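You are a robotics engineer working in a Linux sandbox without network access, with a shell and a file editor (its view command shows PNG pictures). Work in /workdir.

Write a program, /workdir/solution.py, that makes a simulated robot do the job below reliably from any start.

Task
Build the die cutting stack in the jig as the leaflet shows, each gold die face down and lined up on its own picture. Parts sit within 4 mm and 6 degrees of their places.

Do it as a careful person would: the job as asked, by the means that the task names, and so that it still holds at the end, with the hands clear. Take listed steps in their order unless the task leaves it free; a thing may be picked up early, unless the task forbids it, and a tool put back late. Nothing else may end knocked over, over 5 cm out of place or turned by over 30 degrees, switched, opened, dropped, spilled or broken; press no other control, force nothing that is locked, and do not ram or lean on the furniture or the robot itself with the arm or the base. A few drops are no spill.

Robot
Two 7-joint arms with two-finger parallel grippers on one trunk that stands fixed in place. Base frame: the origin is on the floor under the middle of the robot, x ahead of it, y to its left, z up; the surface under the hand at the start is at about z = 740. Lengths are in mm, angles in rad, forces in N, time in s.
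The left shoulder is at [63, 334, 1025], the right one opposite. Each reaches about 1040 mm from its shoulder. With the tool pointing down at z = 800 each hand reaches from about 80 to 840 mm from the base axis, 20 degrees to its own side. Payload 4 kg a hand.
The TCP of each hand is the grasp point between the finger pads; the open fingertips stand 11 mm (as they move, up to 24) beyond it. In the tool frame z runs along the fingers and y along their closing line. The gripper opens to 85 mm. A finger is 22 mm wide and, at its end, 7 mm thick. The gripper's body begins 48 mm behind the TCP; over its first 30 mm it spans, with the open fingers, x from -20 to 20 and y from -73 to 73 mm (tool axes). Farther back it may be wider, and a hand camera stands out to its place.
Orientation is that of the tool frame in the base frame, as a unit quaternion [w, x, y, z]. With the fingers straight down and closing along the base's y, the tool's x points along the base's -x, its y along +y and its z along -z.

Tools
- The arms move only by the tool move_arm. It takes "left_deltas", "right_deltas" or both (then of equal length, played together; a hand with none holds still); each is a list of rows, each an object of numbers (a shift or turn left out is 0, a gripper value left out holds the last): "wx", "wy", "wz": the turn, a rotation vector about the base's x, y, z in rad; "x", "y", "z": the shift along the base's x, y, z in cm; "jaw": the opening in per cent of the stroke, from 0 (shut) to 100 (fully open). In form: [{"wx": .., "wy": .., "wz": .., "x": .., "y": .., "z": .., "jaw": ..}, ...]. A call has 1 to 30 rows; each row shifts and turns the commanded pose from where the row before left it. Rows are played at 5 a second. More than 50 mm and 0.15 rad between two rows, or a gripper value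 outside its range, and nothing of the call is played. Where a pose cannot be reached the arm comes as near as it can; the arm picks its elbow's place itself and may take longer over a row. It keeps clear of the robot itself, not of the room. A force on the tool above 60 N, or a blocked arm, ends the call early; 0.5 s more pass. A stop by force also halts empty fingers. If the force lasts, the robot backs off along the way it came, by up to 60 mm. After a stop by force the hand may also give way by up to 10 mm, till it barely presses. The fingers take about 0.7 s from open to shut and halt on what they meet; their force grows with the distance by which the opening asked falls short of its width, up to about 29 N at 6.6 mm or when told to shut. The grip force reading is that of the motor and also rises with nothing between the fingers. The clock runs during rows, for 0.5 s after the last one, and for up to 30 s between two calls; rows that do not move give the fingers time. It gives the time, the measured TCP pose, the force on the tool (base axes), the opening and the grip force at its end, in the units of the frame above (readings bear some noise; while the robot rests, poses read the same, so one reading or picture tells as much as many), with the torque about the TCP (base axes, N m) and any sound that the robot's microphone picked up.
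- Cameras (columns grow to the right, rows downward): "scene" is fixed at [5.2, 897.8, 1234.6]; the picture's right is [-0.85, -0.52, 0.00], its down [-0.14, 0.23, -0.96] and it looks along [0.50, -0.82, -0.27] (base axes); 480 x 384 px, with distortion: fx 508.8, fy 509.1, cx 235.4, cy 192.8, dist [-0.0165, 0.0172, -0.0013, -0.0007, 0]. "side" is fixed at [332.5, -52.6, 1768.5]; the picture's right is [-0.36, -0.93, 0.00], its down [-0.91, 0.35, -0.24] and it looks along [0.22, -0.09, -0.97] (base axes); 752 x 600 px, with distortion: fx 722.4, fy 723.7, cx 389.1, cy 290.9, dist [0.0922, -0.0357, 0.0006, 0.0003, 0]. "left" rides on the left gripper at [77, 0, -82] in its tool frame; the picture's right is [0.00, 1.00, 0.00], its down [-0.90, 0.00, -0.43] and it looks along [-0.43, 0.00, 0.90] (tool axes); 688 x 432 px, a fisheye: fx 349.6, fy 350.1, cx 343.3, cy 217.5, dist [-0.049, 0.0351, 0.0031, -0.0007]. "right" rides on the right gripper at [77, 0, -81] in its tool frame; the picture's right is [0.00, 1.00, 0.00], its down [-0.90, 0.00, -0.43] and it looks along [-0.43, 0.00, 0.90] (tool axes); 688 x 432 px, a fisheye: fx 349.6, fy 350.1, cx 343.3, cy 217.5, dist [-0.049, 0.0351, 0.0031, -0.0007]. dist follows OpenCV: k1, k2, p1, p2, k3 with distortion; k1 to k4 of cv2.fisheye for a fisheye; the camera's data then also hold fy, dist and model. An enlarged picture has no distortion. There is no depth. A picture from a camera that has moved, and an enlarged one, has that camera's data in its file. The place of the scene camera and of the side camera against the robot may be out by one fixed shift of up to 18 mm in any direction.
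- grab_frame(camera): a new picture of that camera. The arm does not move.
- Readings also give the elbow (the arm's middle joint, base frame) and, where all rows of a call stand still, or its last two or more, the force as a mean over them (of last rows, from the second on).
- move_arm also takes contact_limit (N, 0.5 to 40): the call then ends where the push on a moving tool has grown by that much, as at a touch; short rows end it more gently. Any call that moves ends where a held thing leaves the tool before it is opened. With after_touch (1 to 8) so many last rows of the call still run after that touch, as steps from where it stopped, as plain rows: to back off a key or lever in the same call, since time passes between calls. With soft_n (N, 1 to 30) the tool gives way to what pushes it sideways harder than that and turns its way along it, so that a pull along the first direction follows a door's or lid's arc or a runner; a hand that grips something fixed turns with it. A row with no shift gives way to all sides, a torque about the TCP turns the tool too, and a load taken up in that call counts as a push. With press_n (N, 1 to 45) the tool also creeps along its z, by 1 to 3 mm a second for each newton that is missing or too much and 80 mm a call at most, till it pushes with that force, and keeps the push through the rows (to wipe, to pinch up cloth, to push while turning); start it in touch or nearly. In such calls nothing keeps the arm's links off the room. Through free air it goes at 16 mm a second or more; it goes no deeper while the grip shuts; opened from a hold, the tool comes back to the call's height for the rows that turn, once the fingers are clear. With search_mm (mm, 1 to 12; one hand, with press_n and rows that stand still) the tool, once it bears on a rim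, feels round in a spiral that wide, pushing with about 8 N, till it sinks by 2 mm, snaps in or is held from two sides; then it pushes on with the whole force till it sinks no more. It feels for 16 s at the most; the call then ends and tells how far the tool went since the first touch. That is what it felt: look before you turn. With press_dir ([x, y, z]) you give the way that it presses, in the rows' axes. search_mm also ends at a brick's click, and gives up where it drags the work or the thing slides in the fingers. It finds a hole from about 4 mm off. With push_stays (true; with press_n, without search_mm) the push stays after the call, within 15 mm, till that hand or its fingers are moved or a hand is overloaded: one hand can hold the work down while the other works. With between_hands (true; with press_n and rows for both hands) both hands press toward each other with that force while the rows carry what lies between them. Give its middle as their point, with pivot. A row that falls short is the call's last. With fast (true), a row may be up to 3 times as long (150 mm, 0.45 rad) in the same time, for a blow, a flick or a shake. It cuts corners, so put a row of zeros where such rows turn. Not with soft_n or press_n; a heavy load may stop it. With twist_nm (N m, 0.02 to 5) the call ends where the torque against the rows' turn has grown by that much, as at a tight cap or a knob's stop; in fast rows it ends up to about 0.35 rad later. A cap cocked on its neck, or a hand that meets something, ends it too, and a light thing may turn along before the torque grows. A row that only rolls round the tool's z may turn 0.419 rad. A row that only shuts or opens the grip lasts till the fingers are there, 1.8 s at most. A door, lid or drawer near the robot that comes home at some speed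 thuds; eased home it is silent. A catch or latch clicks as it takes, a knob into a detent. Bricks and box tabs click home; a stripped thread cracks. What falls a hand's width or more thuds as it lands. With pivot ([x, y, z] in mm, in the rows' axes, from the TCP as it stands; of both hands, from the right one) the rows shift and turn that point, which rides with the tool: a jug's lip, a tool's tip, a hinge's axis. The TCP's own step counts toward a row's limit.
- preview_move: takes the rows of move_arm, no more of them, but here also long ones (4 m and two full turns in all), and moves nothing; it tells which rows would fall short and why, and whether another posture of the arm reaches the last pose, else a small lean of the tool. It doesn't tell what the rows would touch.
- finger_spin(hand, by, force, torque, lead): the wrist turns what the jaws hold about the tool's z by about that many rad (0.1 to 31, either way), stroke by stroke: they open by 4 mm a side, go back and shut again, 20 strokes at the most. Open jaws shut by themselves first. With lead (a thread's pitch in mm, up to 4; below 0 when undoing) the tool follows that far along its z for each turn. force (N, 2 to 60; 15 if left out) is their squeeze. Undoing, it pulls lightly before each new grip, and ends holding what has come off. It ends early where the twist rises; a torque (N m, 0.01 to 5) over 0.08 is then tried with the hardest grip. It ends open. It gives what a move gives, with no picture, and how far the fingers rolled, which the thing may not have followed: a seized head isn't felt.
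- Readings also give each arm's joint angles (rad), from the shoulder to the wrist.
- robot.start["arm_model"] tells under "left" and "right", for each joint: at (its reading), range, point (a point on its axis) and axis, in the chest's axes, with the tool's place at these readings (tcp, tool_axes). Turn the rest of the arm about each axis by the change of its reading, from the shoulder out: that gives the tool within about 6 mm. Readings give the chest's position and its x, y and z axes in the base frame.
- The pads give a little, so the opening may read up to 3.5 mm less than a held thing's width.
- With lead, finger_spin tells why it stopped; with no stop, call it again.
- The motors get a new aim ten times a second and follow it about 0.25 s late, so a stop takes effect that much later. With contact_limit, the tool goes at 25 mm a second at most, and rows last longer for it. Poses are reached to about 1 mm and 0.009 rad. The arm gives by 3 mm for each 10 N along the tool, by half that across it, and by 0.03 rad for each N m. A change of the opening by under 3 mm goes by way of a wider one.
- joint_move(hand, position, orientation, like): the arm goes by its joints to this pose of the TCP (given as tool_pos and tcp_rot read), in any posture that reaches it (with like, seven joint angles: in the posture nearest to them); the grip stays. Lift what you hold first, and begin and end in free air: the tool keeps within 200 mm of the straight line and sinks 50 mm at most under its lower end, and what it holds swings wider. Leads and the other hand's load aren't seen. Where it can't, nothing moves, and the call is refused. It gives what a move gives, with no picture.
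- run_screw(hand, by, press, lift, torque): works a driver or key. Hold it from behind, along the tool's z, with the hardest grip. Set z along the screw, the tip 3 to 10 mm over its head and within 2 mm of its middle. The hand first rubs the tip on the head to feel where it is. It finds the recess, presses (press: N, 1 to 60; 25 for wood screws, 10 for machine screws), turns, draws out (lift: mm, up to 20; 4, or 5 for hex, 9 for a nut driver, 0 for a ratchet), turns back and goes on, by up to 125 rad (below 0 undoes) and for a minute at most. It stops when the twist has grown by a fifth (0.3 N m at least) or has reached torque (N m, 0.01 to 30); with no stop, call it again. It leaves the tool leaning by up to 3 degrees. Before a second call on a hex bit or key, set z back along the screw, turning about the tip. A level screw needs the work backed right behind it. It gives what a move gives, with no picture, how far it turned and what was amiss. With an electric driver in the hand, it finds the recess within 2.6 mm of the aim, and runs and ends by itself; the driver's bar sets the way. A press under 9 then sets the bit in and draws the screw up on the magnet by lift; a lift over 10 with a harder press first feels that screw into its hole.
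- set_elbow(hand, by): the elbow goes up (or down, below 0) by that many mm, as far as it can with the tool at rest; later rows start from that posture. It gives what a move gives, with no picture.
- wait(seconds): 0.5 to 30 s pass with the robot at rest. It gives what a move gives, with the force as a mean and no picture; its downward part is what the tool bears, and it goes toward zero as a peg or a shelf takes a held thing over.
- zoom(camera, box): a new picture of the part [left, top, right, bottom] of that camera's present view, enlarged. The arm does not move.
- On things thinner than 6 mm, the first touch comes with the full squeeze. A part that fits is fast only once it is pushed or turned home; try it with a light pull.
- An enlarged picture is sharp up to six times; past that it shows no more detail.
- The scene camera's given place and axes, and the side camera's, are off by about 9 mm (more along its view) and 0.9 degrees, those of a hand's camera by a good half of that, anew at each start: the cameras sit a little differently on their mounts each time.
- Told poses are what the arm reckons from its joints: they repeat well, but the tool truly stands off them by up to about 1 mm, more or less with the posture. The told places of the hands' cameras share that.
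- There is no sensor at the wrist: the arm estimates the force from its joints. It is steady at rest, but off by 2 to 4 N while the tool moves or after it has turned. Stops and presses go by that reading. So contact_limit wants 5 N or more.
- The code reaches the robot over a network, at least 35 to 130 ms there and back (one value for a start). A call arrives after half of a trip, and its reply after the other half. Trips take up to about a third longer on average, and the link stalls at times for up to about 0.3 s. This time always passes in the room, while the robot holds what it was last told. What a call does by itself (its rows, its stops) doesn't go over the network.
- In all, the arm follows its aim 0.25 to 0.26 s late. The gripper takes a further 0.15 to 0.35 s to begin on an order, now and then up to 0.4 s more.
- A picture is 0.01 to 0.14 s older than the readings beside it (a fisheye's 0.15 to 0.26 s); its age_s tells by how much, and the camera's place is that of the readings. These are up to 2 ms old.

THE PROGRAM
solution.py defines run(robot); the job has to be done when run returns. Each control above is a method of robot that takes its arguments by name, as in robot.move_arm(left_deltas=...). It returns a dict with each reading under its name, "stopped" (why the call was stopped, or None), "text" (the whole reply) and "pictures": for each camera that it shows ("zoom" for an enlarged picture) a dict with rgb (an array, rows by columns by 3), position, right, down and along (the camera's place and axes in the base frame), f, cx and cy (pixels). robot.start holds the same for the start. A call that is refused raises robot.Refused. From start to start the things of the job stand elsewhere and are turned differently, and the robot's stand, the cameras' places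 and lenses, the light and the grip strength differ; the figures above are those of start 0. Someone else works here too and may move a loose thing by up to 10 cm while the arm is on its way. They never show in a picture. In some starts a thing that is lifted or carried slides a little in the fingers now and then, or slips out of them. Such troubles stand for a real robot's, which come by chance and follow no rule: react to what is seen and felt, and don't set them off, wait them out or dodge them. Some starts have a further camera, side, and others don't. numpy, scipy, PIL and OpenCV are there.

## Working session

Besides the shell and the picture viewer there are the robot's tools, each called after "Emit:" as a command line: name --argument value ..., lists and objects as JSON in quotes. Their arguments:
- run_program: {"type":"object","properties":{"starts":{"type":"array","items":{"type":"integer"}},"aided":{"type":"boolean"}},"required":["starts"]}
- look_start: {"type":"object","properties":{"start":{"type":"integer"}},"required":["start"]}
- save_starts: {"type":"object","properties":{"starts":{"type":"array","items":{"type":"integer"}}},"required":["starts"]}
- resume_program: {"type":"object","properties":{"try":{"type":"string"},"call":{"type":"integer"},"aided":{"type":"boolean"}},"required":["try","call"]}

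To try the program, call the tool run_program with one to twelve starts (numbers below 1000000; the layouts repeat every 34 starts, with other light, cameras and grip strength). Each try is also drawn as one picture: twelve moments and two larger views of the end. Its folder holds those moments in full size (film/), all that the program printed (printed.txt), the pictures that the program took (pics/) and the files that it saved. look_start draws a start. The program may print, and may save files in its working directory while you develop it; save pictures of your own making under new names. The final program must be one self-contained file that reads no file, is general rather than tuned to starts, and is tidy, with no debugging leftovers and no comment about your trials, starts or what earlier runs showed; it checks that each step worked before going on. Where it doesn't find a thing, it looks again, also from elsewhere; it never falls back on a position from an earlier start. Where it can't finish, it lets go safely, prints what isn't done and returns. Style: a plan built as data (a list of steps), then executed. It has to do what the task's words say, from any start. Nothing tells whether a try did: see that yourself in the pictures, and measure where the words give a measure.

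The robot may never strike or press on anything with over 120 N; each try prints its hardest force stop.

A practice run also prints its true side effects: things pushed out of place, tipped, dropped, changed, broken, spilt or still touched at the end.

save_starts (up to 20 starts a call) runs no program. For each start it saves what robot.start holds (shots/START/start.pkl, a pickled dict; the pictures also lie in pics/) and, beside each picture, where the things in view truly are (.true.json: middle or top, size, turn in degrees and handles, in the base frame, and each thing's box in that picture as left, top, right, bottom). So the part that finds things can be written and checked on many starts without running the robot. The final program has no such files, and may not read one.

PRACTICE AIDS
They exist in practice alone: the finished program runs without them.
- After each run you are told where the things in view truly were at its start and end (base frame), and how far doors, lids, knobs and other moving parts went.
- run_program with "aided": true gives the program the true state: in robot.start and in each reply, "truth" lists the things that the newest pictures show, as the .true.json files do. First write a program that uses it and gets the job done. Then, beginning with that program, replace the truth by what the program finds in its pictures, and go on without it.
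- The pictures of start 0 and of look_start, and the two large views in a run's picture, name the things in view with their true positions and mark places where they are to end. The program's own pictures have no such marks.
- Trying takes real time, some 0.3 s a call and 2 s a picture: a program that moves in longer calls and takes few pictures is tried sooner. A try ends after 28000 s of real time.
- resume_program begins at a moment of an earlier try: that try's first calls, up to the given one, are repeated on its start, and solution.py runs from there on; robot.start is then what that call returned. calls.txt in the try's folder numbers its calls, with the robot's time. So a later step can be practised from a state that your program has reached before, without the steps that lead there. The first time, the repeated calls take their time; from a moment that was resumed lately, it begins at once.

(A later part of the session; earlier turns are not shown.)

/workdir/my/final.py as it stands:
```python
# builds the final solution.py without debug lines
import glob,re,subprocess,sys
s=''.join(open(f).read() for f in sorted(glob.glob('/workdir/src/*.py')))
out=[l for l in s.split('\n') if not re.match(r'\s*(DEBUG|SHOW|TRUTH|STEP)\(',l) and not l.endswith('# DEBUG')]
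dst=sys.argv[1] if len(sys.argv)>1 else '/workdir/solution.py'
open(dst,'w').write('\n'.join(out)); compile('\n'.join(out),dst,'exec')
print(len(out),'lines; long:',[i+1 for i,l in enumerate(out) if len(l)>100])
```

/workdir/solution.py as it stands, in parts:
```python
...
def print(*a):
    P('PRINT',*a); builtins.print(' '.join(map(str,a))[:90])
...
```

```bash
cd /workdir; rm -rf old/src_052; cp -r src old/src_053; python3 my/final.py; wc solution.py; python3 -m pyflakes solution.py 2>&1 | head; grep -nE "DEBUG|TRUTH|SHOW|STEP\(|open\(|pickle|six\(" solution.py; python3 - <<'EOF'
import ast,re,collections
s=open('solution.py').read(); t=ast.parse(s)
words=collections.Counter(re.findall(r'[A-Za-z_]\w*',s))
names=set()
for n in ast.walk(t):
    if isinstance(n,(ast.FunctionDef,ast.ClassDef)): names.add(n.name)
    if isinstance(n,ast.Name) and isinstance(n.ctx,ast.Store): names.add(n.id)
    if isinstance(n,ast.Attribute) and isinstance(n.ctx,ast.Store): names.add(n.attr)
    if isinstance(n,ast.alias): names.add(n.asname or n.name)
print([n for n in names if words[n]<2])
EOF
cat src/00_head* src/12_robot* src/20_geometry*; cut -c1-100 src/11_dies* | head -30
```

```text
1374 lines; long: []
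 1373  7888 61806 solution.py
python3.13: No module named pyflakes
['run']
"""Builds the die cutting stack in the jig: plate, topper sheet, nine dies, shim, plate.

The left hand draws each flat part from the rack and hands it to the right hand, which lays it
down like a closing lid. The right hand also sets the dies. Everything is found with the two hand
cameras, which are first calibrated on the jig. Lengths are in mm and angles in degrees; a pose
is a 4 x 4 matrix, in the base frame until the jig is found and in the jig's frame from then on.
"""
from collections import namedtuple
from contextlib import suppress
from itertools import product

import cv2
import numpy as np
from numpy.linalg import inv, norm
from scipy.spatial.transform import Rotation

# ---------------------------------------------------------------- the robot

SHOULDER = (63.0, 334.0, 1025.0)
WRIST_LENGTH = 309.5
LEAST_STRETCH, EASY_STRETCH = 270.0, 710.0
STROKE = 85.0
HOLDING_FORCE, FIRM_FORCE = 4.0, 10.0
TIP_SHUT, FINGER_LINK = 24.5, 57.15
CAMERA_PITCH = 25.5
HOME = (420.0, 430.0, 1100.0)
HOME_POSTURE = (0.0, 0.3, 0.0, 1.5, 0.0, 1.3, 1.57)
PAD_WIDTH, PAD_THICKNESS, PAD_ROUNDING = 22.0, 6.6, 3.7


# ---------------------------------------------------------------- geometry

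def shift(x=0.0, y=0.0, z=0.0):
    pose = np.eye(4)
    pose[:3, 3] = x, y, z
    return pose


def turn(x=0.0, y=0.0, z=0.0):
    """The pose that turns by a rotation vector given in degrees."""
    pose = np.eye(4)
    pose[:3, :3] = cv2.Rodrigues(np.radians([float(x), float(y), float(z)]))[0]
    return pose


def nudge(six):
    return shift(*six[:3]) @ turn(*six[3:6])


def about(point, rotation):
    return shift(*point) @ rotation @ inv(shift(*point))


def level_pose(x, y, z, yaw):
    return shift(x, y, z) @ turn(z=yaw)


def rotvec(pose):
    return Rotation.from_matrix(pose[:3, :3]).as_rotvec(degrees=True)


def yaw_of(pose):
    return np.degrees(np.arctan2(pose[1, 0], pose[0, 0]))


def wrap(degrees, period=360.0):
    return (degrees + period / 2) % period - period / 2


def apart(a, b):
    """Distance in mm and angle in degrees between two poses."""
    return norm(a[:3, 3] - b[:3, 3]), norm(rotvec(inv(a) @ b))


def blend(a, b, share):
    """The pose that lies this share of the way from a to b."""
    way = inv(a) @ b
    return a @ nudge(share * np.r_[way[:3, 3], rotvec(way)])


def carry(pose, points):
    return np.asarray(points, float) @ pose[:3, :3].T + pose[:3, 3]


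def unit(vectors):
    return vectors / np.maximum(norm(vectors, axis=-1, keepdims=True), 1e-9)


def at_height(points, z=0.0):
    points = np.asarray(points, float)
    return np.concatenate([points, np.full(points.shape[:-1] + (1,), z)], -1)


def segment(a, b, step, margin=0.0):
    """Edge samples along a line: rows of a point and the edge's direction."""
    a, b = np.asarray(a, float), np.asarray(b, float)
    length, way = norm(b - a), unit(b - a)
    along = np.linspace(margin, length - margin, max(2, int((length - 2 * margin) / step) + 1))
    return np.c_[a + along[:, None] * way, np.tile(way, (len(along), 1))]


def polygon_edges(corners, step, margin=0.0):
    return np.vstack([segment(a, b, step, margin)
                      for a, b in zip(corners, np.roll(corners, -1, 0))])


def carry_edges(pose, edges):
    return np.c_[carry(pose, edges[:, :3]), edges[:, 3:] @ pose[:3, :3].T]

# The dies in the leaflet's order. picture: x, y and turn of the die's picture on the sheet.
# grip: direction and offset of a closing line at which the pads bear on three points or more.
# outline: as the die lies face down, counter-clockwise, in x, y pairs of tenths of a mm.
Die = namedtuple("Die", "picture grip outline")
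DIES = {
    "tulip": Die((47.8, -47.4, -75), (8, -1), (
        -2, 217, -23, 212, -47, 197, -76, 204, -96, 198, -115, 177, -124, 143, -125, 114, -122,
        87, -109, 42, -92, 9, -76, -11, -62, -22, -39, -33, -38, -60, -46, -64, -84, -41, -101,
        -35, -120, -33, -132, -36, -142, -43, -147, -55, -149, -68, -144, -91, -134, -110, -99,
        -153, -71, -174, -37, -190, -19, -211, 1, -217, 20, -211, 38, -190, 69, -175, 105, -146,
        127, -119, 138, -101, 146, -81, 149, -64, 146, -50, 138, -39, 127, -33, 115, -31, 87,
        -38, 47, -63, 38, -60, 38, -32, 61, -21, 79, -5, 95, 18, 107, 44, 121, 99, 121, 144, 111,
        179, 91, 200, 71, 205, 44, 198, 18, 213)),
    "butterfly": Die((47.3, 2.1, -110), (90, 0), (
        196, 144, 180, 157, 161, 165, 142, 168, 121, 167, 76, 150, 52, 133, 25, 108, 0, 119, -23,
        107, -70, 145, -92, 156, -116, 164, -152, 166, -172, 160, -186, 151, -200, 137, -207,
        123, -212, 103, -213, 84, -208, 59, -195, 30, -176, 3, -146, -27, -167, -71, -172, -96,
        -167, -127, -156, -147, -145, -156, -125, -166, -109, -168, -90, -166, -72, -160, -52,
        -148, -19, -116, 2, -120, 19, -115, 51, -146, 82, -162, 118, -167, 135, -162, 151, -152,
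        167, -131, 172, -117, 174, -96, 169, -71, 147, -25, 175, 3, 195, 31, 203, 49, 211, 76,
        211, 113)),
    "wild rose": Die((47.6, 48.1, -90), (130, 0), (
        -78, 185, -94, 171, -110, 148, -133, 139, -151, 125, -164, 109, -170, 95, -174, 70, -165,
        31, -172, 9, -173, -8, -170, -28, -163, -44, -140, -69, -108, -83, -93, -104, -67, -123,
        -50, -128, -29, -129, -9, -124, 19, -111, 53, -153, 85, -179, 102, -188, 124, -195, 141,
        -196, 158, -190, 168, -181, 173, -168, 174, -153, 169, -133, 150, -97, 115, -61, 112,
        -54, 115, -30, 134, -8, 144, 13, 147, 34, 145, 52, 134, 77, 114, 98, 111, 120, 103, 142,
        80, 166, 50, 178, 14, 177, -11, 190, -32, 196, -56, 194)),
    "bow": Die((-0.2, -48.6, -80), (90, 0), (
```

Emit:
run_program --starts '[600,603,606,609,612,615,618,621,624,627,630,633]'

```text
start 600: the program ran to its end; ended at 686 s after 388 calls; force stops 0; side effects: none; picture: runs/053_start600/film.png
truly, at the start (base frame, mm): green cutting plate middle [599.0, 152.0, 827.0], turned -94.0 degrees; garden topper sheet middle [596.0, 102.0, 826.0], turned -94.0 degrees; wild rose die middle [410.0, -422.0, 776.0], turned -81.0 degrees; butterfly die middle [601.0, -327.0, 776.0], turned -156.0 degrees; tulip die middle [430.0, -353.0, 776.0], turned -81.0 degrees; heart die middle [483.0, -441.0, 776.0], turned -133.0 degrees; teacup die middle [451.0, -284.0, 776.0], turned -71.0 degrees; bow die middle [505.0, -374.0, 776.0], turned -121.0 degrees; bluebird die middle [561.0, -467.0, 776.0], turned -86.0 degrees; oak leaf die middle [524.0, -305.0, 776.0], turned -101.0 degrees; gift tag die middle [582.0, -397.0, 776.0], turned -116.0 degrees; milky shim middle [603.0, 202.0,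 827.0], turned -94.0 degrees; green cutting plate middle [606.0, 252.0, 827.0], turned -94.0 degrees; die board middle [506.0, -375.0, 758.0], turned -106.0 degrees; plate rack middle [601.0, 175.0, 759.0], turned -94.0 degrees; ink cube middle [498.0, -660.0, 750.0], turned -100.0 degrees
truly, at the end (base frame, mm): green cutting plate middle [583.0, -59.0, 792.0], turned -90.0 degrees; garden topper sheet middle [583.0, -59.0, 793.0], turned -90.0 degrees; wild rose die middle [630.0, -12.0, 794.0], turned -90.0 degrees; butterfly die middle [630.0, -57.0, 794.0], turned -110.0 degrees; tulip die middle [630.0, -107.0, 794.0], turned -75.0 degrees; heart die middle [580.0, -10.0, 794.0], turned -103.0 degrees; teacup die middle [581.0, -60.0, 794.0], turned -90.0 degrees; bow die middle [581.0, -108.0, 794.0], turned -79.0 degrees; bluebird die middle [534.0, -12.0, 794.0], turned -89.0 degrees; oak leaf die middle [534.0, -58.0, 794.0], turned -126.0 degrees; gift tag die middle [535.0, -106.0, 794.0], turned -65.0 degrees; milky shim middle [583.0, -59.0, 795.0], turned -90.0 degrees; green cutting plate middle [584.0, -59.0, 797.0], turned -90.0 degrees; die board middle [506.0, -375.0, 758.0], turned -106.0 degrees; ink cube middle [498.0, -660.0, 750.0], turned -100.0 degrees
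The stack is built.

start 603: the program ran to its end; ended at 585 s after 329 calls; force stops 0; side effects: none; picture: runs/053_start603/film.png
truly, at the start (base frame, mm): green cutting plate middle [611.0, 272.0, 827.0], turned -60.0 degrees; garden topper sheet middle [636.0, 228.0, 826.0], turned -60.0 degrees; wild rose die middle [523.0, -322.0, 776.0], turned -68.0 degrees; butterfly die middle [687.0, -185.0, 776.0], turned -143.0 degrees; tulip die middle [527.0, -250.0, 776.0], turned -68.0 degrees; heart die middle [599.0, -324.0, 776.0], turned -120.0 degrees; teacup die middle [531.0, -178.0, 776.0], turned -58.0 degrees; bow die middle [604.0, -253.0, 776.0], turned -108.0 degrees; bluebird die middle [681.0, -330.0, 776.0], turned -73.0 degrees; oak leaf die middle [607.0, -182.0, 776.0], turned -88.0 degrees; gift tag die middle [685.0, -258.0, 776.0], turned -103.0 degrees; milky shim middle [586.0, 315.0, 827.0], turned -60.0 degrees; green cutting plate middle [561.0, 359.0, 827.0], turned -60.0 degrees; die board middle [606.0, -254.0, 758.0], turned -93.0 degrees; plate rack middle [600.0, 291.0, 759.0], turned -60.0 degrees
truly, at the end (base frame, mm): green cutting plate middle [583.0, -9.0, 792.0], turned -90.0 degrees; garden topper sheet middle [583.0, -8.0, 793.0], turned -90.0 degrees; wild rose die middle [631.0, 38.0, 794.0], turned -90.0 degrees; butterfly die middle [630.0, -7.0, 794.0], turned -111.0 degrees; tulip die middle [630.0, -56.0, 794.0], turned -75.0 degrees; heart die middle [581.0, 40.0, 794.0], turned -101.0 degrees; teacup die middle [583.0, -9.0, 794.0], turned -90.0 degrees; bow die middle [581.0, -58.0, 794.0], turned -81.0 degrees; bluebird die middle [535.0, 39.0, 794.0], turned -89.0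 degrees; oak leaf die middle [535.0, -7.0, 794.0], turned -126.0 degrees; gift tag die middle [536.0, -54.0, 794.0], turned -64.0 degrees; milky shim middle [583.0, -9.0, 795.0], turned -90.0 degrees; green cutting plate middle [583.0, -9.0, 797.0], turned -90.0 degrees; ink cube middle [498.0, -610.0, 750.0], turned -100.0 degrees; plate rack middle [599.0, 292.0, 759.0], turned -60.0 degrees; sequin tin middle [608.0, -605.0, 751.0], turned -90.0 degrees
The stack is built.

start 606: the program ran to its end; ended at 630 s after 351 calls; force stops 0; side effects: none; picture: runs/053_start606/film.png
truly, at the start (base frame, mm): green cutting plate middle [543.0, 299.0, 827.0], turned -101.0 degrees; garden topper sheet middle [533.0, 250.0, 826.0], turned -101.0 degrees; wild rose die middle [461.0, -348.0, 776.0], turned -74.0 degrees; butterfly die middle [638.0, -229.0, 776.0], turned -149.0 degrees; tulip die middle [472.0, -277.0, 776.0], turned -74.0 degrees; heart die middle [536.0, -358.0, 776.0], turned -126.0 degrees; teacup die middle [484.0, -206.0, 776.0], turned -64.0 degrees; bow die middle [549.0, -288.0, 776.0], turned -114.0 degrees; bluebird die middle [617.0, -373.0, 776.0], turned -79.0 degrees; oak leaf die middle [559.0, -218.0, 776.0], turned -94.0 degrees; gift tag die middle [629.0, -301.0, 776.0], turned -109.0 degrees; milky shim middle [552.0, 348.0, 827.0], turned -101.0 degrees; green cutting plate middle [561.0, 397.0, 827.0], turned -101.0 degrees; die board middle [550.0, -289.0, 758.0], turned -99.0 degrees; plate rack middle [547.0, 321.0, 759.0], turned -101.0 degrees
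truly, at the end (base frame, mm): green cutting plate middle [583.0, -9.0, 792.0], turned -90.0 degrees; garden topper sheet middle [584.0, -9.0, 793.0], turned -90.0 degrees; wild rose die middle [632.0, 39.0, 794.0], turned -90.0 degrees; butterfly die middle [631.0, -7.0, 794.0], turned -110.0 degrees; tulip die middle [631.0, -56.0, 794.0], turned -76.0 degrees; heart die middle [582.0, 41.0, 794.0], turned -103.0 degrees; teacup die middle [584.0, -11.0, 794.0], turned -91.0 degrees; bow die middle [584.0, -58.0, 794.0], turned -79.0 degrees; bluebird die middle [537.0, 39.0, 794.0], turned -91.0 degrees; oak leaf die middle [535.0, -7.0, 794.0], turned -127.0 degrees; gift tag die middle [538.0, -55.0, 794.0], turned -64.0 degrees; milky shim middle [583.0, -9.0, 795.0], turned -90.0 degrees; green cutting plate middle [582.0, -9.0, 797.0], turned -90.0 degrees; plate rack middle [547.0, 322.0, 759.0], turned -100.0 degrees; ink cube middle [498.0, -610.0, 750.0], turned -100.0 degrees; die board middle [550.0, -289.0, 758.0], turned -99.0 degrees
The stack is built.

start 609: the program ran to its end; ended at 696 s after 401 calls; force stops 0; side effects: none; picture: runs/053_start609/film.png
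truly, at the start (base frame, mm): green cutting plate middle [565.0, 143.0, 827.0], turned -122.0 degrees; garden topper sheet middle [539.0, 101.0, 826.0], turned -122.0 degrees; wild rose die middle [582.0, -490.0, 776.0], turned -65.0 degrees; butterfly die middle [738.0, -344.0, 776.0], turned -140.0 degrees; tulip die middle [582.0, -418.0, 776.0], turned -65.0 degrees; heart die middle [657.0, -487.0, 776.0], turned -117.0 degrees; teacup die middle [582.0, -346.0, 776.0], turned -55.0 degrees; bow die middle [659.0, -417.0, 776.0], turned -105.0 degrees; bluebird die middle [739.0, -489.0, 776.0], turned -70.0 degrees; oak leaf die middle [658.0, -345.0, 776.0], turned -85.0 degrees; gift tag die middle [740.0, -417.0, 776.0], turned -100.0 degrees; milky shim middle [591.0, 186.0, 827.0], turned -122.0 degrees; green cutting plate middle [618.0, 228.0, 827.0], turned -122.0 degrees; plate rack middle [577.0, 162.0, 759.0], turned -122.0 degrees; die board middle [660.0, -417.0, 758.0], turned -90.0 degrees; die stack leaflet middle [898.0, -60.0, 873.0], turned -89.0 degrees
truly, at the end (base frame, mm): green cutting plate middle [633.0, -110.0, 792.0], turned -90.0 degrees; garden topper sheet middle [634.0, -110.0, 793.0], turned -90.0 degrees; wild rose die middle [683.0, -63.0, 794.0], turned -89.0 degrees; butterfly die middle [682.0, -107.0, 794.0], turned -110.0 degrees; tulip die middle [682.0, -156.0, 794.0], turned -75.0 degrees; heart die middle [632.0, -60.0, 794.0], turned -103.0 degrees; teacup die middle [634.0, -111.0, 794.0], turned -90.0 degrees; bow die middle [633.0, -158.0, 794.0], turned -79.0 degrees; bluebird die middle [585.0, -62.0, 794.0], turned -89.0 degrees; oak leaf die middle [586.0, -108.0, 794.0], turned -124.0 degrees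; gift tag die middle [588.0, -154.0, 794.0], turned -63.0 degrees; milky shim middle [633.0, -109.0, 795.0], turned -90.0 degrees; green cutting plate middle [633.0, -109.0, 797.0], turned -90.0 degrees; die board middle [660.0, -417.0, 758.0], turned -90.0 degrees
Trying to lay the shim: stopped in row 6 (left hand): the held thing left the tool; the commanded pose is now the measured one
The stack is built.

start 612: the program ran to its end; ended at 673 s after 374 calls; force stops 0; side effects: none; picture: runs/053_start612/film.png
truly, at the start (base frame, mm): green cutting plate middle [595.0, 124.0, 827.0], turned -95.0 degrees; garden topper sheet middle [591.0, 74.0, 826.0], turned -95.0 degrees; wild rose die middle [544.0, -503.0, 776.0], turned -45.0 degrees; butterfly die middle [641.0, -312.0, 776.0], turned -120.0 degrees; tulip die middle [519.0, -435.0, 776.0], turned -45.0 degrees; heart die middle [614.0, -475.0, 776.0], turned -97.0 degrees; teacup die middle [495.0, -368.0, 776.0], turned -35.0 degrees; bow die middle [591.0, -408.0, 776.0], turned -85.0 degrees; bluebird die middle [692.0, -448.0, 776.0], turned -50.0 degrees; oak leaf die middle [566.0, -341.0, 776.0], turned -65.0 degrees; gift tag die middle [667.0, -380.0, 776.0], turned -80.0 degrees; milky shim middle [600.0, 174.0, 827.0], turned -95.0 degrees; green cutting plate middle [604.0, 223.0, 827.0], turned -95.0 degrees; die board middle [593.0, -408.0, 758.0], turned -70.0 degrees; plate rack middle [597.0, 146.0, 759.0], turned -95.0 degrees; die stack leaflet middle [873.0, -160.0, 873.0], turned -92.0 degrees
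truly, at the end (base frame, mm): green cutting plate middle [634.0, -110.0, 792.0], turned -90.0 degrees; garden topper sheet middle [633.0, -110.0, 793.0], turned -90.0 degrees; wild rose die middle [680.0, -62.0, 794.0], turned -90.0 degrees; butterfly die middle [679.0, -108.0, 794.0], turned -109.0 degrees; tulip die middle [680.0, -158.0, 794.0], turned -76.0 degrees; heart die middle [631.0, -61.0, 794.0], turned -102.0 degrees; teacup die middle [634.0, -110.0, 794.0], turned -90.0 degrees; bow die middle [634.0, -158.0, 794.0], turned -80.0 degrees; bluebird die middle [584.0, -63.0, 794.0], turned -89.0 degrees; oak leaf die middle [585.0, -107.0, 794.0], turned -124.0 degrees; gift tag die middle [587.0, -157.0, 794.0], turned -64.0 degrees; milky shim middle [634.0, -109.0, 795.0], turned -90.0 degrees; green cutting plate middle [633.0, -109.0, 797.0], turned -90.0 degrees; die board middle [593.0, -408.0, 758.0], turned -70.0 degrees
The stack is built.

start 615: the program ran to its end; ended at 637 s after 342 calls; force stops 0; side effects: none; picture: runs/053_start615/film.png
truly, at the start (base frame, mm): green cutting plate middle [670.0, 105.0, 827.0], turned -86.0 degrees; garden topper sheet middle [673.0, 55.0, 826.0], turned -86.0 degrees; wild rose die middle [545.0, -449.0, 776.0], turned -79.0 degrees; butterfly die middle [731.0, -345.0, 776.0], turned -154.0 degrees; tulip die middle [562.0, -379.0, 776.0], turned -79.0 degrees; heart die middle [619.0, -465.0, 776.0], turned -131.0 degrees; teacup die middle [579.0, -309.0, 776.0], turned -69.0 degrees; bow die middle [637.0, -397.0, 776.0], turned -119.0 degrees; bluebird die middle [698.0, -486.0, 776.0], turned -84.0 degrees; oak leaf die middle [653.0, -327.0, 776.0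], turned -99.0 degrees; gift tag die middle [716.0, -416.0, 776.0], turned -114.0 degrees; milky shim middle [666.0, 155.0, 827.0], turned -86.0 degrees; green cutting plate middle [663.0, 205.0, 827.0], turned -86.0 degrees; plate rack middle [668.0, 127.0, 759.0], turned -86.0 degrees; die board middle [639.0, -397.0, 758.0], turned -104.0 degrees
truly, at the end (base frame, mm): green cutting plate middle [684.0, -109.0, 792.0], turned -90.0 degrees; garden topper sheet middle [684.0, -109.0, 793.0], turned -90.0 degrees; wild rose die middle [731.0, -60.0, 794.0], turned -89.0 degrees; butterfly die middle [730.0, -107.0, 794.0], turned -110.0 degrees; tulip die middle [731.0, -156.0, 794.0], turned -72.0 degrees; heart die middle [682.0, -60.0, 794.0], turned -103.0 degrees; teacup die middle [685.0, -110.0, 794.0], turned -90.0 degrees; bow die middle [682.0, -157.0, 794.0], turned -79.0 degrees; bluebird die middle [636.0, -62.0, 794.0], turned -87.0 degrees; oak leaf die middle [636.0, -107.0, 794.0], turned -126.0 degrees; gift tag die middle [637.0, -154.0, 794.0], turned -63.0 degrees; milky shim middle [682.0, -109.0, 795.0], turned -90.0 degrees; green cutting plate middle [683.0, -109.0, 797.0], turned -90.0 degrees; die board middle [639.0, -397.0, 758.0], turned -104.0 degrees
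The stack is built.

start 618: the program ran to its end; ended at 649 s after 363 calls; force stops 0; side effects: none; picture: runs/053_start618/film.png
truly, at the start (base frame, mm): green cutting plate middle [649.0, 234.0, 827.0], turned -63.0 degrees; garden topper sheet middle [672.0, 189.0, 826.0], turned -63.0 degrees; wild rose die middle [541.0, -431.0, 776.0], turned -74.0 degrees; butterfly die middle [718.0, -311.0, 776.0], turned -149.0 degrees; tulip die middle [552.0, -360.0, 776.0], turned -74.0 degrees; heart die middle [616.0, -440.0, 776.0], turned -126.0 degrees; teacup die middle [563.0, -289.0, 776.0], turned -64.0 degrees; bow die middle [629.0, -371.0, 776.0], turned -114.0 degrees; bluebird die middle [697.0, -455.0, 776.0], turned -79.0 degrees; oak leaf die middle [639.0, -300.0, 776.0], turned -94.0 degrees; gift tag die middle [709.0, -383.0, 776.0], turned -109.0 degrees; milky shim middle [627.0, 278.0, 827.0], turned -63.0 degrees; green cutting plate middle [605.0, 323.0, 827.0], turned -63.0 degrees; plate rack middle [639.0, 254.0, 759.0], turned -63.0 degrees; die board middle [630.0, -371.0, 758.0], turned -99.0 degrees
truly, at the end (base frame, mm): green cutting plate middle [634.0, -60.0, 792.0], turned -90.0 degrees; garden topper sheet middle [632.0, -61.0, 793.0], turned -90.0 degrees; wild rose die middle [679.0, -13.0, 794.0], turned -90.0 degrees; butterfly die middle [680.0, -60.0, 794.0], turned -110.0 degrees; tulip die middle [679.0, -108.0, 794.0], turned -75.0 degrees; heart die middle [631.0, -12.0, 794.0], turned -105.0 degrees; teacup die middle [632.0, -60.0, 794.0], turned -90.0 degrees; bow die middle [631.0, -109.0, 794.0], turned -80.0 degrees; bluebird die middle [583.0, -14.0, 794.0], turned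 -88.0 degrees; oak leaf die middle [583.0, -58.0, 794.0], turned -125.0 degrees; gift tag die middle [585.0, -107.0, 794.0], turned -66.0 degrees; milky shim middle [634.0, -59.0, 795.0], turned -90.0 degrees; green cutting plate middle [634.0, -59.0, 797.0], turned -90.0 degrees; die board middle [630.0, -371.0, 758.0], turned -99.0 degrees; ink cube middle [548.0, -660.0, 750.0], turned -100.0 degrees; plate rack middle [639.0, 254.0, 759.0], turned -63.0 degrees
The stack is built.

start 621: the program ran to its end; ended at 607 s after 348 calls; force stops 0; side effects: none; picture: runs/053_start621/film.png
truly, at the start (base frame, mm): green cutting plate middle [610.0, 244.0, 827.0], turned -106.0 degrees; garden topper sheet middle [596.0, 196.0, 826.0], turned -106.0 degrees; wild rose die middle [535.0, -367.0, 776.0], turned -83.0 degrees; butterfly die middle [729.0, -276.0, 776.0], turned -158.0 degrees; tulip die middle [557.0, -298.0, 776.0], turned -83.0 degrees; heart die middle [608.0, -387.0, 776.0], turned -135.0 degrees; teacup die middle [580.0, -230.0, 776.0], turned -73.0 degrees; bow die middle [631.0, -321.0, 776.0], turned -123.0 degrees; bluebird die middle [685.0, -415.0, 776.0], turned -88.0 degrees; oak leaf die middle [652.0, -253.0, 776.0], turned -103.0 degrees; gift tag die middle [708.0, -346.0, 776.0], turned -118.0 degrees; milky shim middle [624.0, 292.0, 827.0], turned -106.0 degrees; green cutting plate middle [638.0, 340.0, 827.0], turned -106.0 degrees; die board middle [632.0, -322.0, 758.0], turned -108.0 degrees; plate rack middle [617.0, 266.0, 759.0], turned -106.0 degrees
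truly, at the end (base frame, mm): green cutting plate middle [633.0, -9.0, 792.0], turned -90.0 degrees; garden topper sheet middle [634.0, -9.0, 793.0], turned -90.0 degrees; wild rose die middle [681.0, 38.0, 794.0], turned -89.0 degrees; butterfly die middle [680.0, -7.0, 794.0], turned -110.0 degrees; tulip die middle [681.0, -57.0, 794.0], turned -75.0 degrees; heart die middle [632.0, 40.0, 794.0], turned -103.0 degrees; teacup die middle [634.0, -10.0, 794.0], turned -90.0 degrees; bow die middle [632.0, -58.0, 794.0], turned -79.0 degrees; bluebird die middle [586.0, 38.0, 794.0], turned -88.0 degrees; oak leaf die middle [585.0, -8.0, 794.0], turned -128.0 degrees; gift tag die middle [587.0, -55.0, 794.0], turned -64.0 degrees; milky shim middle [632.0, -9.0, 795.0], turned -90.0 degrees; green cutting plate middle [633.0, -9.0, 797.0], turned -90.0 degrees; ink cube middle [548.0, -610.0, 750.0], turned -100.0 degrees; die board middle [632.0, -322.0, 758.0], turned -108.0 degrees; plate rack middle [617.0, 267.0, 759.0], turned -106.0 degrees
The stack is built.

start 624: the program ran to its end; ended at 430 s after 234 calls; force stops 0; side effects: none; picture: runs/053_start624/film.png
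truly, at the start (base frame, mm): green cutting plate middle [588.0, 77.0, 827.0], turned -111.0 degrees; garden topper sheet middle [571.0, 30.0, 826.0], turned -111.0 degrees; wild rose die middle [581.0, -529.0, 776.0], turned -78.0 degrees; butterfly die middle [766.0, -421.0, 776.0], turned -153.0 degrees; tulip die middle [597.0, -458.0, 776.0], turned -78.0 degrees; heart die middle [655.0, -543.0, 776.0], turned -130.0 degrees; teacup die middle [613.0, -388.0, 776.0], turned -68.0 degrees; bow die middle [673.0, -474.0, 776.0], turned -118.0 degrees; bluebird die middle [735.0, -563.0, 776.0], turned -83.0 degrees; oak leaf die middle [688.0, -405.0, 776.0], turned -98.0 degrees; gift tag die middle [752.0, -493.0, 776.0], turned -113.0 degrees; milky shim middle [606.0, 123.0, 827.0], turned -111.0 degrees; green cutting plate middle [624.0, 170.0, 827.0], turned -111.0 degrees; plate rack middle [596.0, 98.0, 759.0], turned -111.0 degrees; die board middle [674.0, -475.0, 758.0], turned -103.0 degrees
truly, at the end (base frame, mm): green cutting plate middle [683.0, -160.0, 792.0], turned -90.0 degrees; garden topper sheet middle [683.0, -160.0, 793.0], turned -90.0 degrees; wild rose die middle [581.0, -529.0, 776.0], turned -78.0 degrees; butterfly die middle [753.0, -327.0, 740.0], turned -145.0 degrees; tulip die middle [730.0, -208.0, 794.0], turned -74.0 degrees; heart die middle [655.0, -543.0, 776.0], turned -130.0 degrees; teacup die middle [613.0, -388.0, 776.0], turned -68.0 degrees; bow die middle [673.0, -474.0, 776.0], turned -118.0 degrees; bluebird die middle [735.0, -563.0, 776.0], turned -83.0 degrees; oak leaf die middle [688.0, -405.0, 776.0], turned -98.0 degrees; gift tag die middle [752.0, -493.0, 776.0], turned -113.0 degrees;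 milky shim middle [606.0, 123.0, 827.0], turned -111.0 degrees; green cutting plate middle [624.0, 170.0, 827.0], turned -111.0 degrees; die board middle [674.0, -475.0, 758.0], turned -103.0 degrees
Trying to set the butterfly die on its picture: stopped in row 8 (right hand): the held thing left the tool; the commanded pose is now the measured one
Trying to set the butterfly die on its picture: the butterfly die is neither on its peg nor on the stack
Trying to set the butterfly die on its picture: the butterfly die is neither on its peg nor on the stack
Trying to set the butterfly die on its picture: the butterfly die is neither on its peg nor on the stack
Trying to set the butterfly die on its picture: the butterfly die is neither on its peg nor on the stack
Not done: set the butterfly die on its picture; set the wild rose die on its picture; set the bow die on its picture; set the teacup die on its picture; set the heart die on its picture; set the gift tag die on its picture; set the oak leaf die on its picture; set the bluebird die on its picture; check all dies; lay the shim; seat the shim; lay the top plate; seat the top plate; check the finished stack

start 627: the program ran to its end; ended at 621 s after 346 calls; force stops 0; side effects: none; picture: runs/053_start627/film.png
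truly, at the start (base frame, mm): green cutting plate middle [682.0, 200.0, 827.0], turned -61.0 degrees; garden topper sheet middle [706.0, 156.0, 826.0], turned -61.0 degrees; wild rose die middle [525.0, -434.0, 776.0], turned -64.0 degrees; butterfly die middle [679.0, -286.0, 776.0], turned -139.0 degrees; tulip die middle [524.0, -362.0, 776.0], turned -64.0 degrees; heart die middle [600.0, -430.0, 776.0], turned -116.0 degrees; teacup die middle [523.0, -290.0, 776.0], turned -54.0 degrees; bow die middle [601.0, -360.0, 776.0], turned -104.0 degrees; bluebird die middle [683.0, -431.0, 776.0], turned -69.0 degrees; oak leaf die middle [599.0, -288.0, 776.0], turned -84.0 degrees; gift tag die middle [682.0, -359.0, 776.0], turned -99.0 degrees; milky shim middle [657.0, 243.0, 827.0], turned -61.0 degrees; green cutting plate middle [633.0, 287.0, 827.0], turned -61.0 degrees; die board middle [603.0, -360.0, 758.0], turned -89.0 degrees
truly, at the end (base frame, mm): green cutting plate middle [684.0, -59.0, 792.0], turned -90.0 degrees; garden topper sheet middle [683.0, -60.0, 793.0], turned -90.0 degrees; wild rose die middle [731.0, -12.0, 794.0], turned -90.0 degrees; butterfly die middle [730.0, -57.0, 794.0], turned -110.0 degrees; tulip die middle [730.0, -106.0, 794.0], turned -75.0 degrees; heart die middle [683.0, -11.0, 794.0], turned -103.0 degrees; teacup die middle [683.0, -60.0, 794.0], turned -90.0 degrees; bow die middle [684.0, -108.0, 794.0], turned -80.0 degrees; bluebird die middle [636.0, -13.0, 794.0], turned -89.0 degrees; oak leaf die middle [635.0, -57.0, 794.0], turned -127.0 degrees; gift tag die middle [637.0, -105.0, 794.0], turned -66.0 degrees; milky shim middle [683.0, -59.0, 795.0], turned -90.0 degrees; green cutting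 plate middle [683.0, -59.0, 797.0], turned -90.0 degrees; die board middle [603.0, -360.0, 758.0], turned -89.0 degrees
The stack is built.

start 630: the program ran to its end; ended at 636 s after 333 calls; force stops 0; side effects: none; picture: runs/053_start630/film.png
truly, at the start (base frame, mm): green cutting plate middle [484.0, 96.0, 827.0], turned -113.0 degrees; garden topper sheet middle [465.0, 50.0, 826.0], turned -113.0 degrees; wild rose die middle [467.0, -536.0, 776.0], turned -45.0 degrees; butterfly die middle [565.0, -345.0, 776.0], turned -120.0 degrees; tulip die middle [443.0, -468.0, 776.0], turned -45.0 degrees; heart die middle [538.0, -507.0, 776.0], turned -97.0 degrees; teacup die middle [419.0, -400.0, 776.0], turned -35.0 degrees; bow die middle [515.0, -440.0, 776.0], turned -85.0 degrees; bluebird die middle [615.0, -481.0, 776.0], turned -50.0 degrees; oak leaf die middle [490.0, -374.0, 776.0], turned -65.0 degrees; gift tag die middle [591.0, -413.0, 776.0], turned -80.0 degrees; milky shim middle [504.0, 142.0, 827.0], turned -113.0 degrees; green cutting plate middle [524.0, 188.0, 827.0], turned -113.0 degrees; plate rack middle [493.0, 117.0, 759.0], turned -113.0 degrees; die board middle [517.0, -440.0, 758.0], turned -70.0 degrees
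truly, at the end (base frame, mm): green cutting plate middle [584.0, -160.0, 792.0], turned -90.0 degrees; garden topper sheet middle [583.0, -160.0, 793.0], turned -90.0 degrees; wild rose die middle [631.0, -113.0, 794.0], turned -90.0 degrees; butterfly die middle [631.0, -158.0, 794.0], turned -109.0 degrees; tulip die middle [631.0, -208.0, 794.0], turned -75.0 degrees; heart die middle [582.0, -110.0, 794.0], turned -103.0 degrees; teacup die middle [583.0, -160.0, 794.0], turned -90.0 degrees; bow die middle [583.0, -209.0, 794.0], turned -79.0 degrees; bluebird die middle [535.0, -113.0, 794.0], turned -89.0 degrees; oak leaf die middle [535.0, -158.0, 794.0], turned -126.0 degrees; gift tag die middle [537.0, -206.0, 794.0], turned -65.0 degrees; milky shim middle [582.0, -159.0, 795.0], turned -90.0 degrees; green cutting plate middle [583.0, -159.0, 797.0], turned -90.0 degrees; die board middle [517.0, -440.0, 758.0], turned -70.0 degrees
The stack is built.

start 633: the program ran to its end; ended at 657 s after 348 calls; force stops 0; side effects: none; picture: runs/053_start633/film.png
truly, at the start (base frame, mm): green cutting plate middle [661.0, 120.0, 827.0], turned -108.0 degrees; garden topper sheet middle [645.0, 73.0, 826.0], turned -108.0 degrees; wild rose die middle [530.0, -551.0, 776.0], turned -55.0 degrees; butterfly die middle [659.0, -381.0, 776.0], turned -130.0 degrees; tulip die middle [517.0, -480.0, 776.0], turned -55.0 degrees; heart die middle [604.0, -535.0, 776.0], turned -107.0 degrees; teacup die middle [505.0, -409.0, 776.0], turned -45.0 degrees; bow die middle [593.0, -465.0, 776.0], turned -95.0 degrees; bluebird die middle [685.0, -523.0, 776.0], turned -60.0 degrees; oak leaf die middle [580.0, -395.0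, 776.0], turned -75.0 degrees; gift tag die middle [673.0, -452.0, 776.0], turned -90.0 degrees; milky shim middle [677.0, 168.0, 827.0], turned -108.0 degrees; green cutting plate middle [693.0, 215.0, 827.0], turned -108.0 degrees; die board middle [595.0, -466.0, 758.0], turned -80.0 degrees; plate rack middle [668.0, 141.0, 759.0], turned -108.0 degrees
truly, at the end (base frame, mm): green cutting plate middle [634.0, -159.0, 792.0], turned -90.0 degrees; garden topper sheet middle [632.0, -160.0, 793.0], turned -90.0 degrees; wild rose die middle [680.0, -112.0, 794.0], turned -90.0 degrees; butterfly die middle [680.0, -159.0, 794.0], turned -111.0 degrees; tulip die middle [681.0, -208.0, 794.0], turned -75.0 degrees; heart die middle [631.0, -112.0, 794.0], turned -103.0 degrees; teacup die middle [633.0, -159.0, 794.0], turned -90.0 degrees; bow die middle [633.0, -209.0, 794.0], turned -80.0 degrees; bluebird die middle [585.0, -113.0, 794.0], turned -89.0 degrees; oak leaf die middle [584.0, -158.0, 794.0], turned -126.0 degrees; gift tag die middle [587.0, -208.0, 794.0], turned -66.0 degrees; milky shim middle [634.0, -159.0, 795.0], turned -90.0 degrees; green cutting plate middle [633.0, -159.0, 797.0], turned -90.0 degrees; die board middle [595.0, -466.0, 758.0], turned -80.0 degrees
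The stack is built.
```

```bash
cd /workdir; cp solution.py old/solution_053.py
```

```text
(no output)
```

View /workdir/runs/053_start624/film.png

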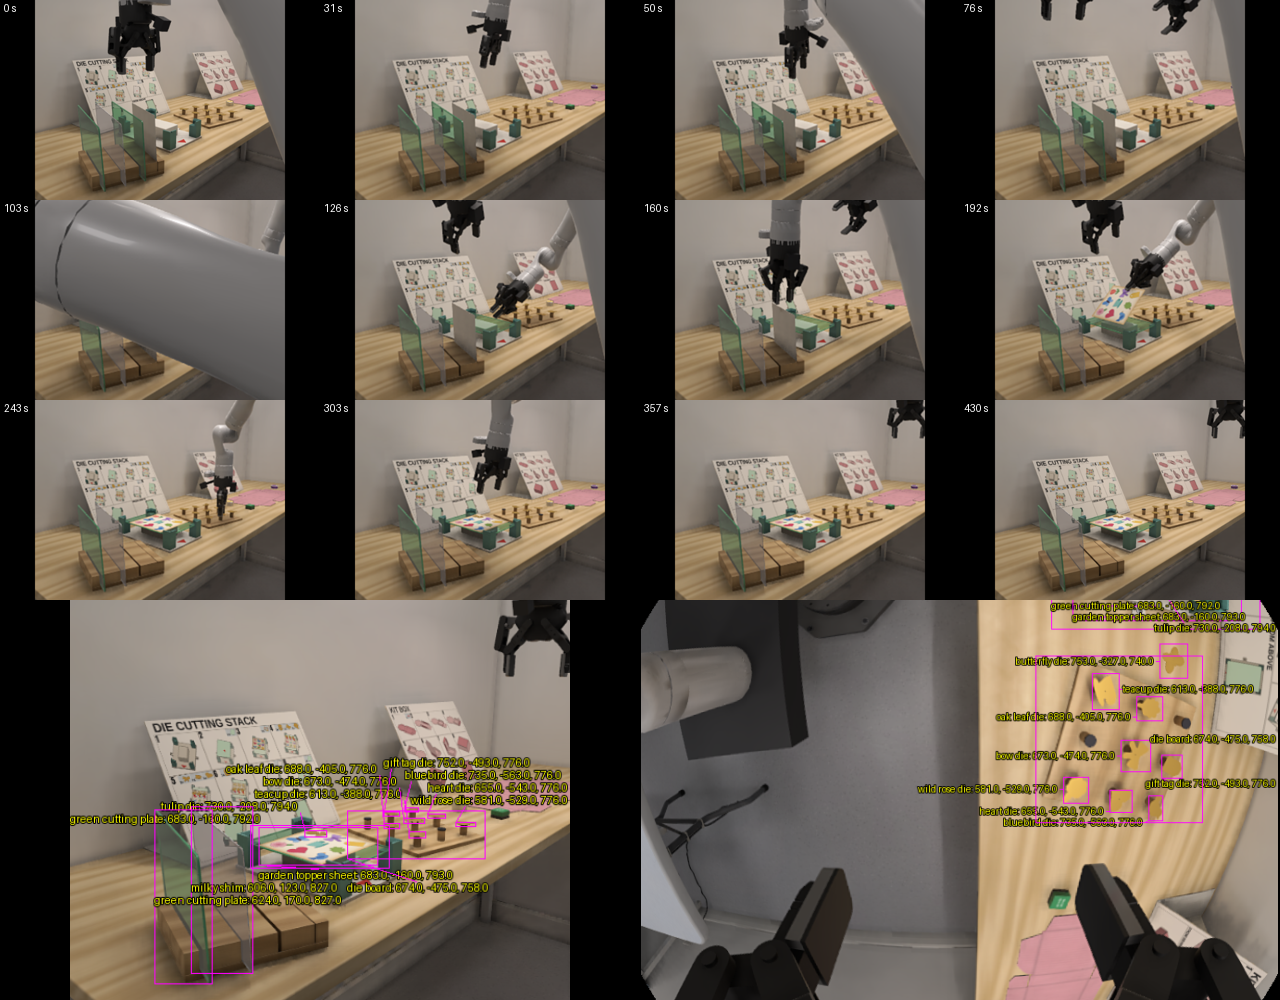

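View /workdir/runs/053_start609/film.png

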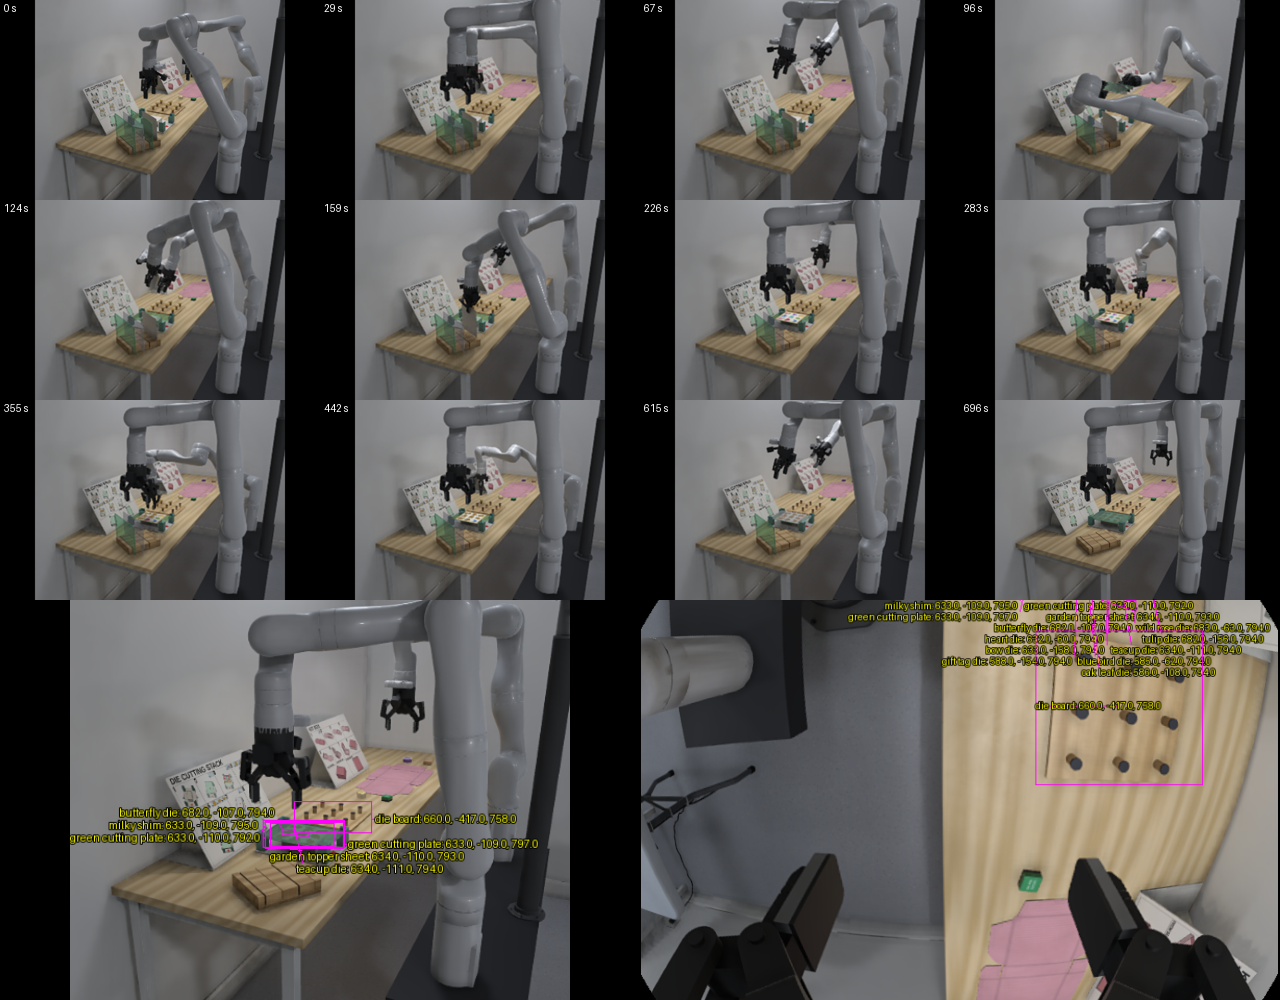

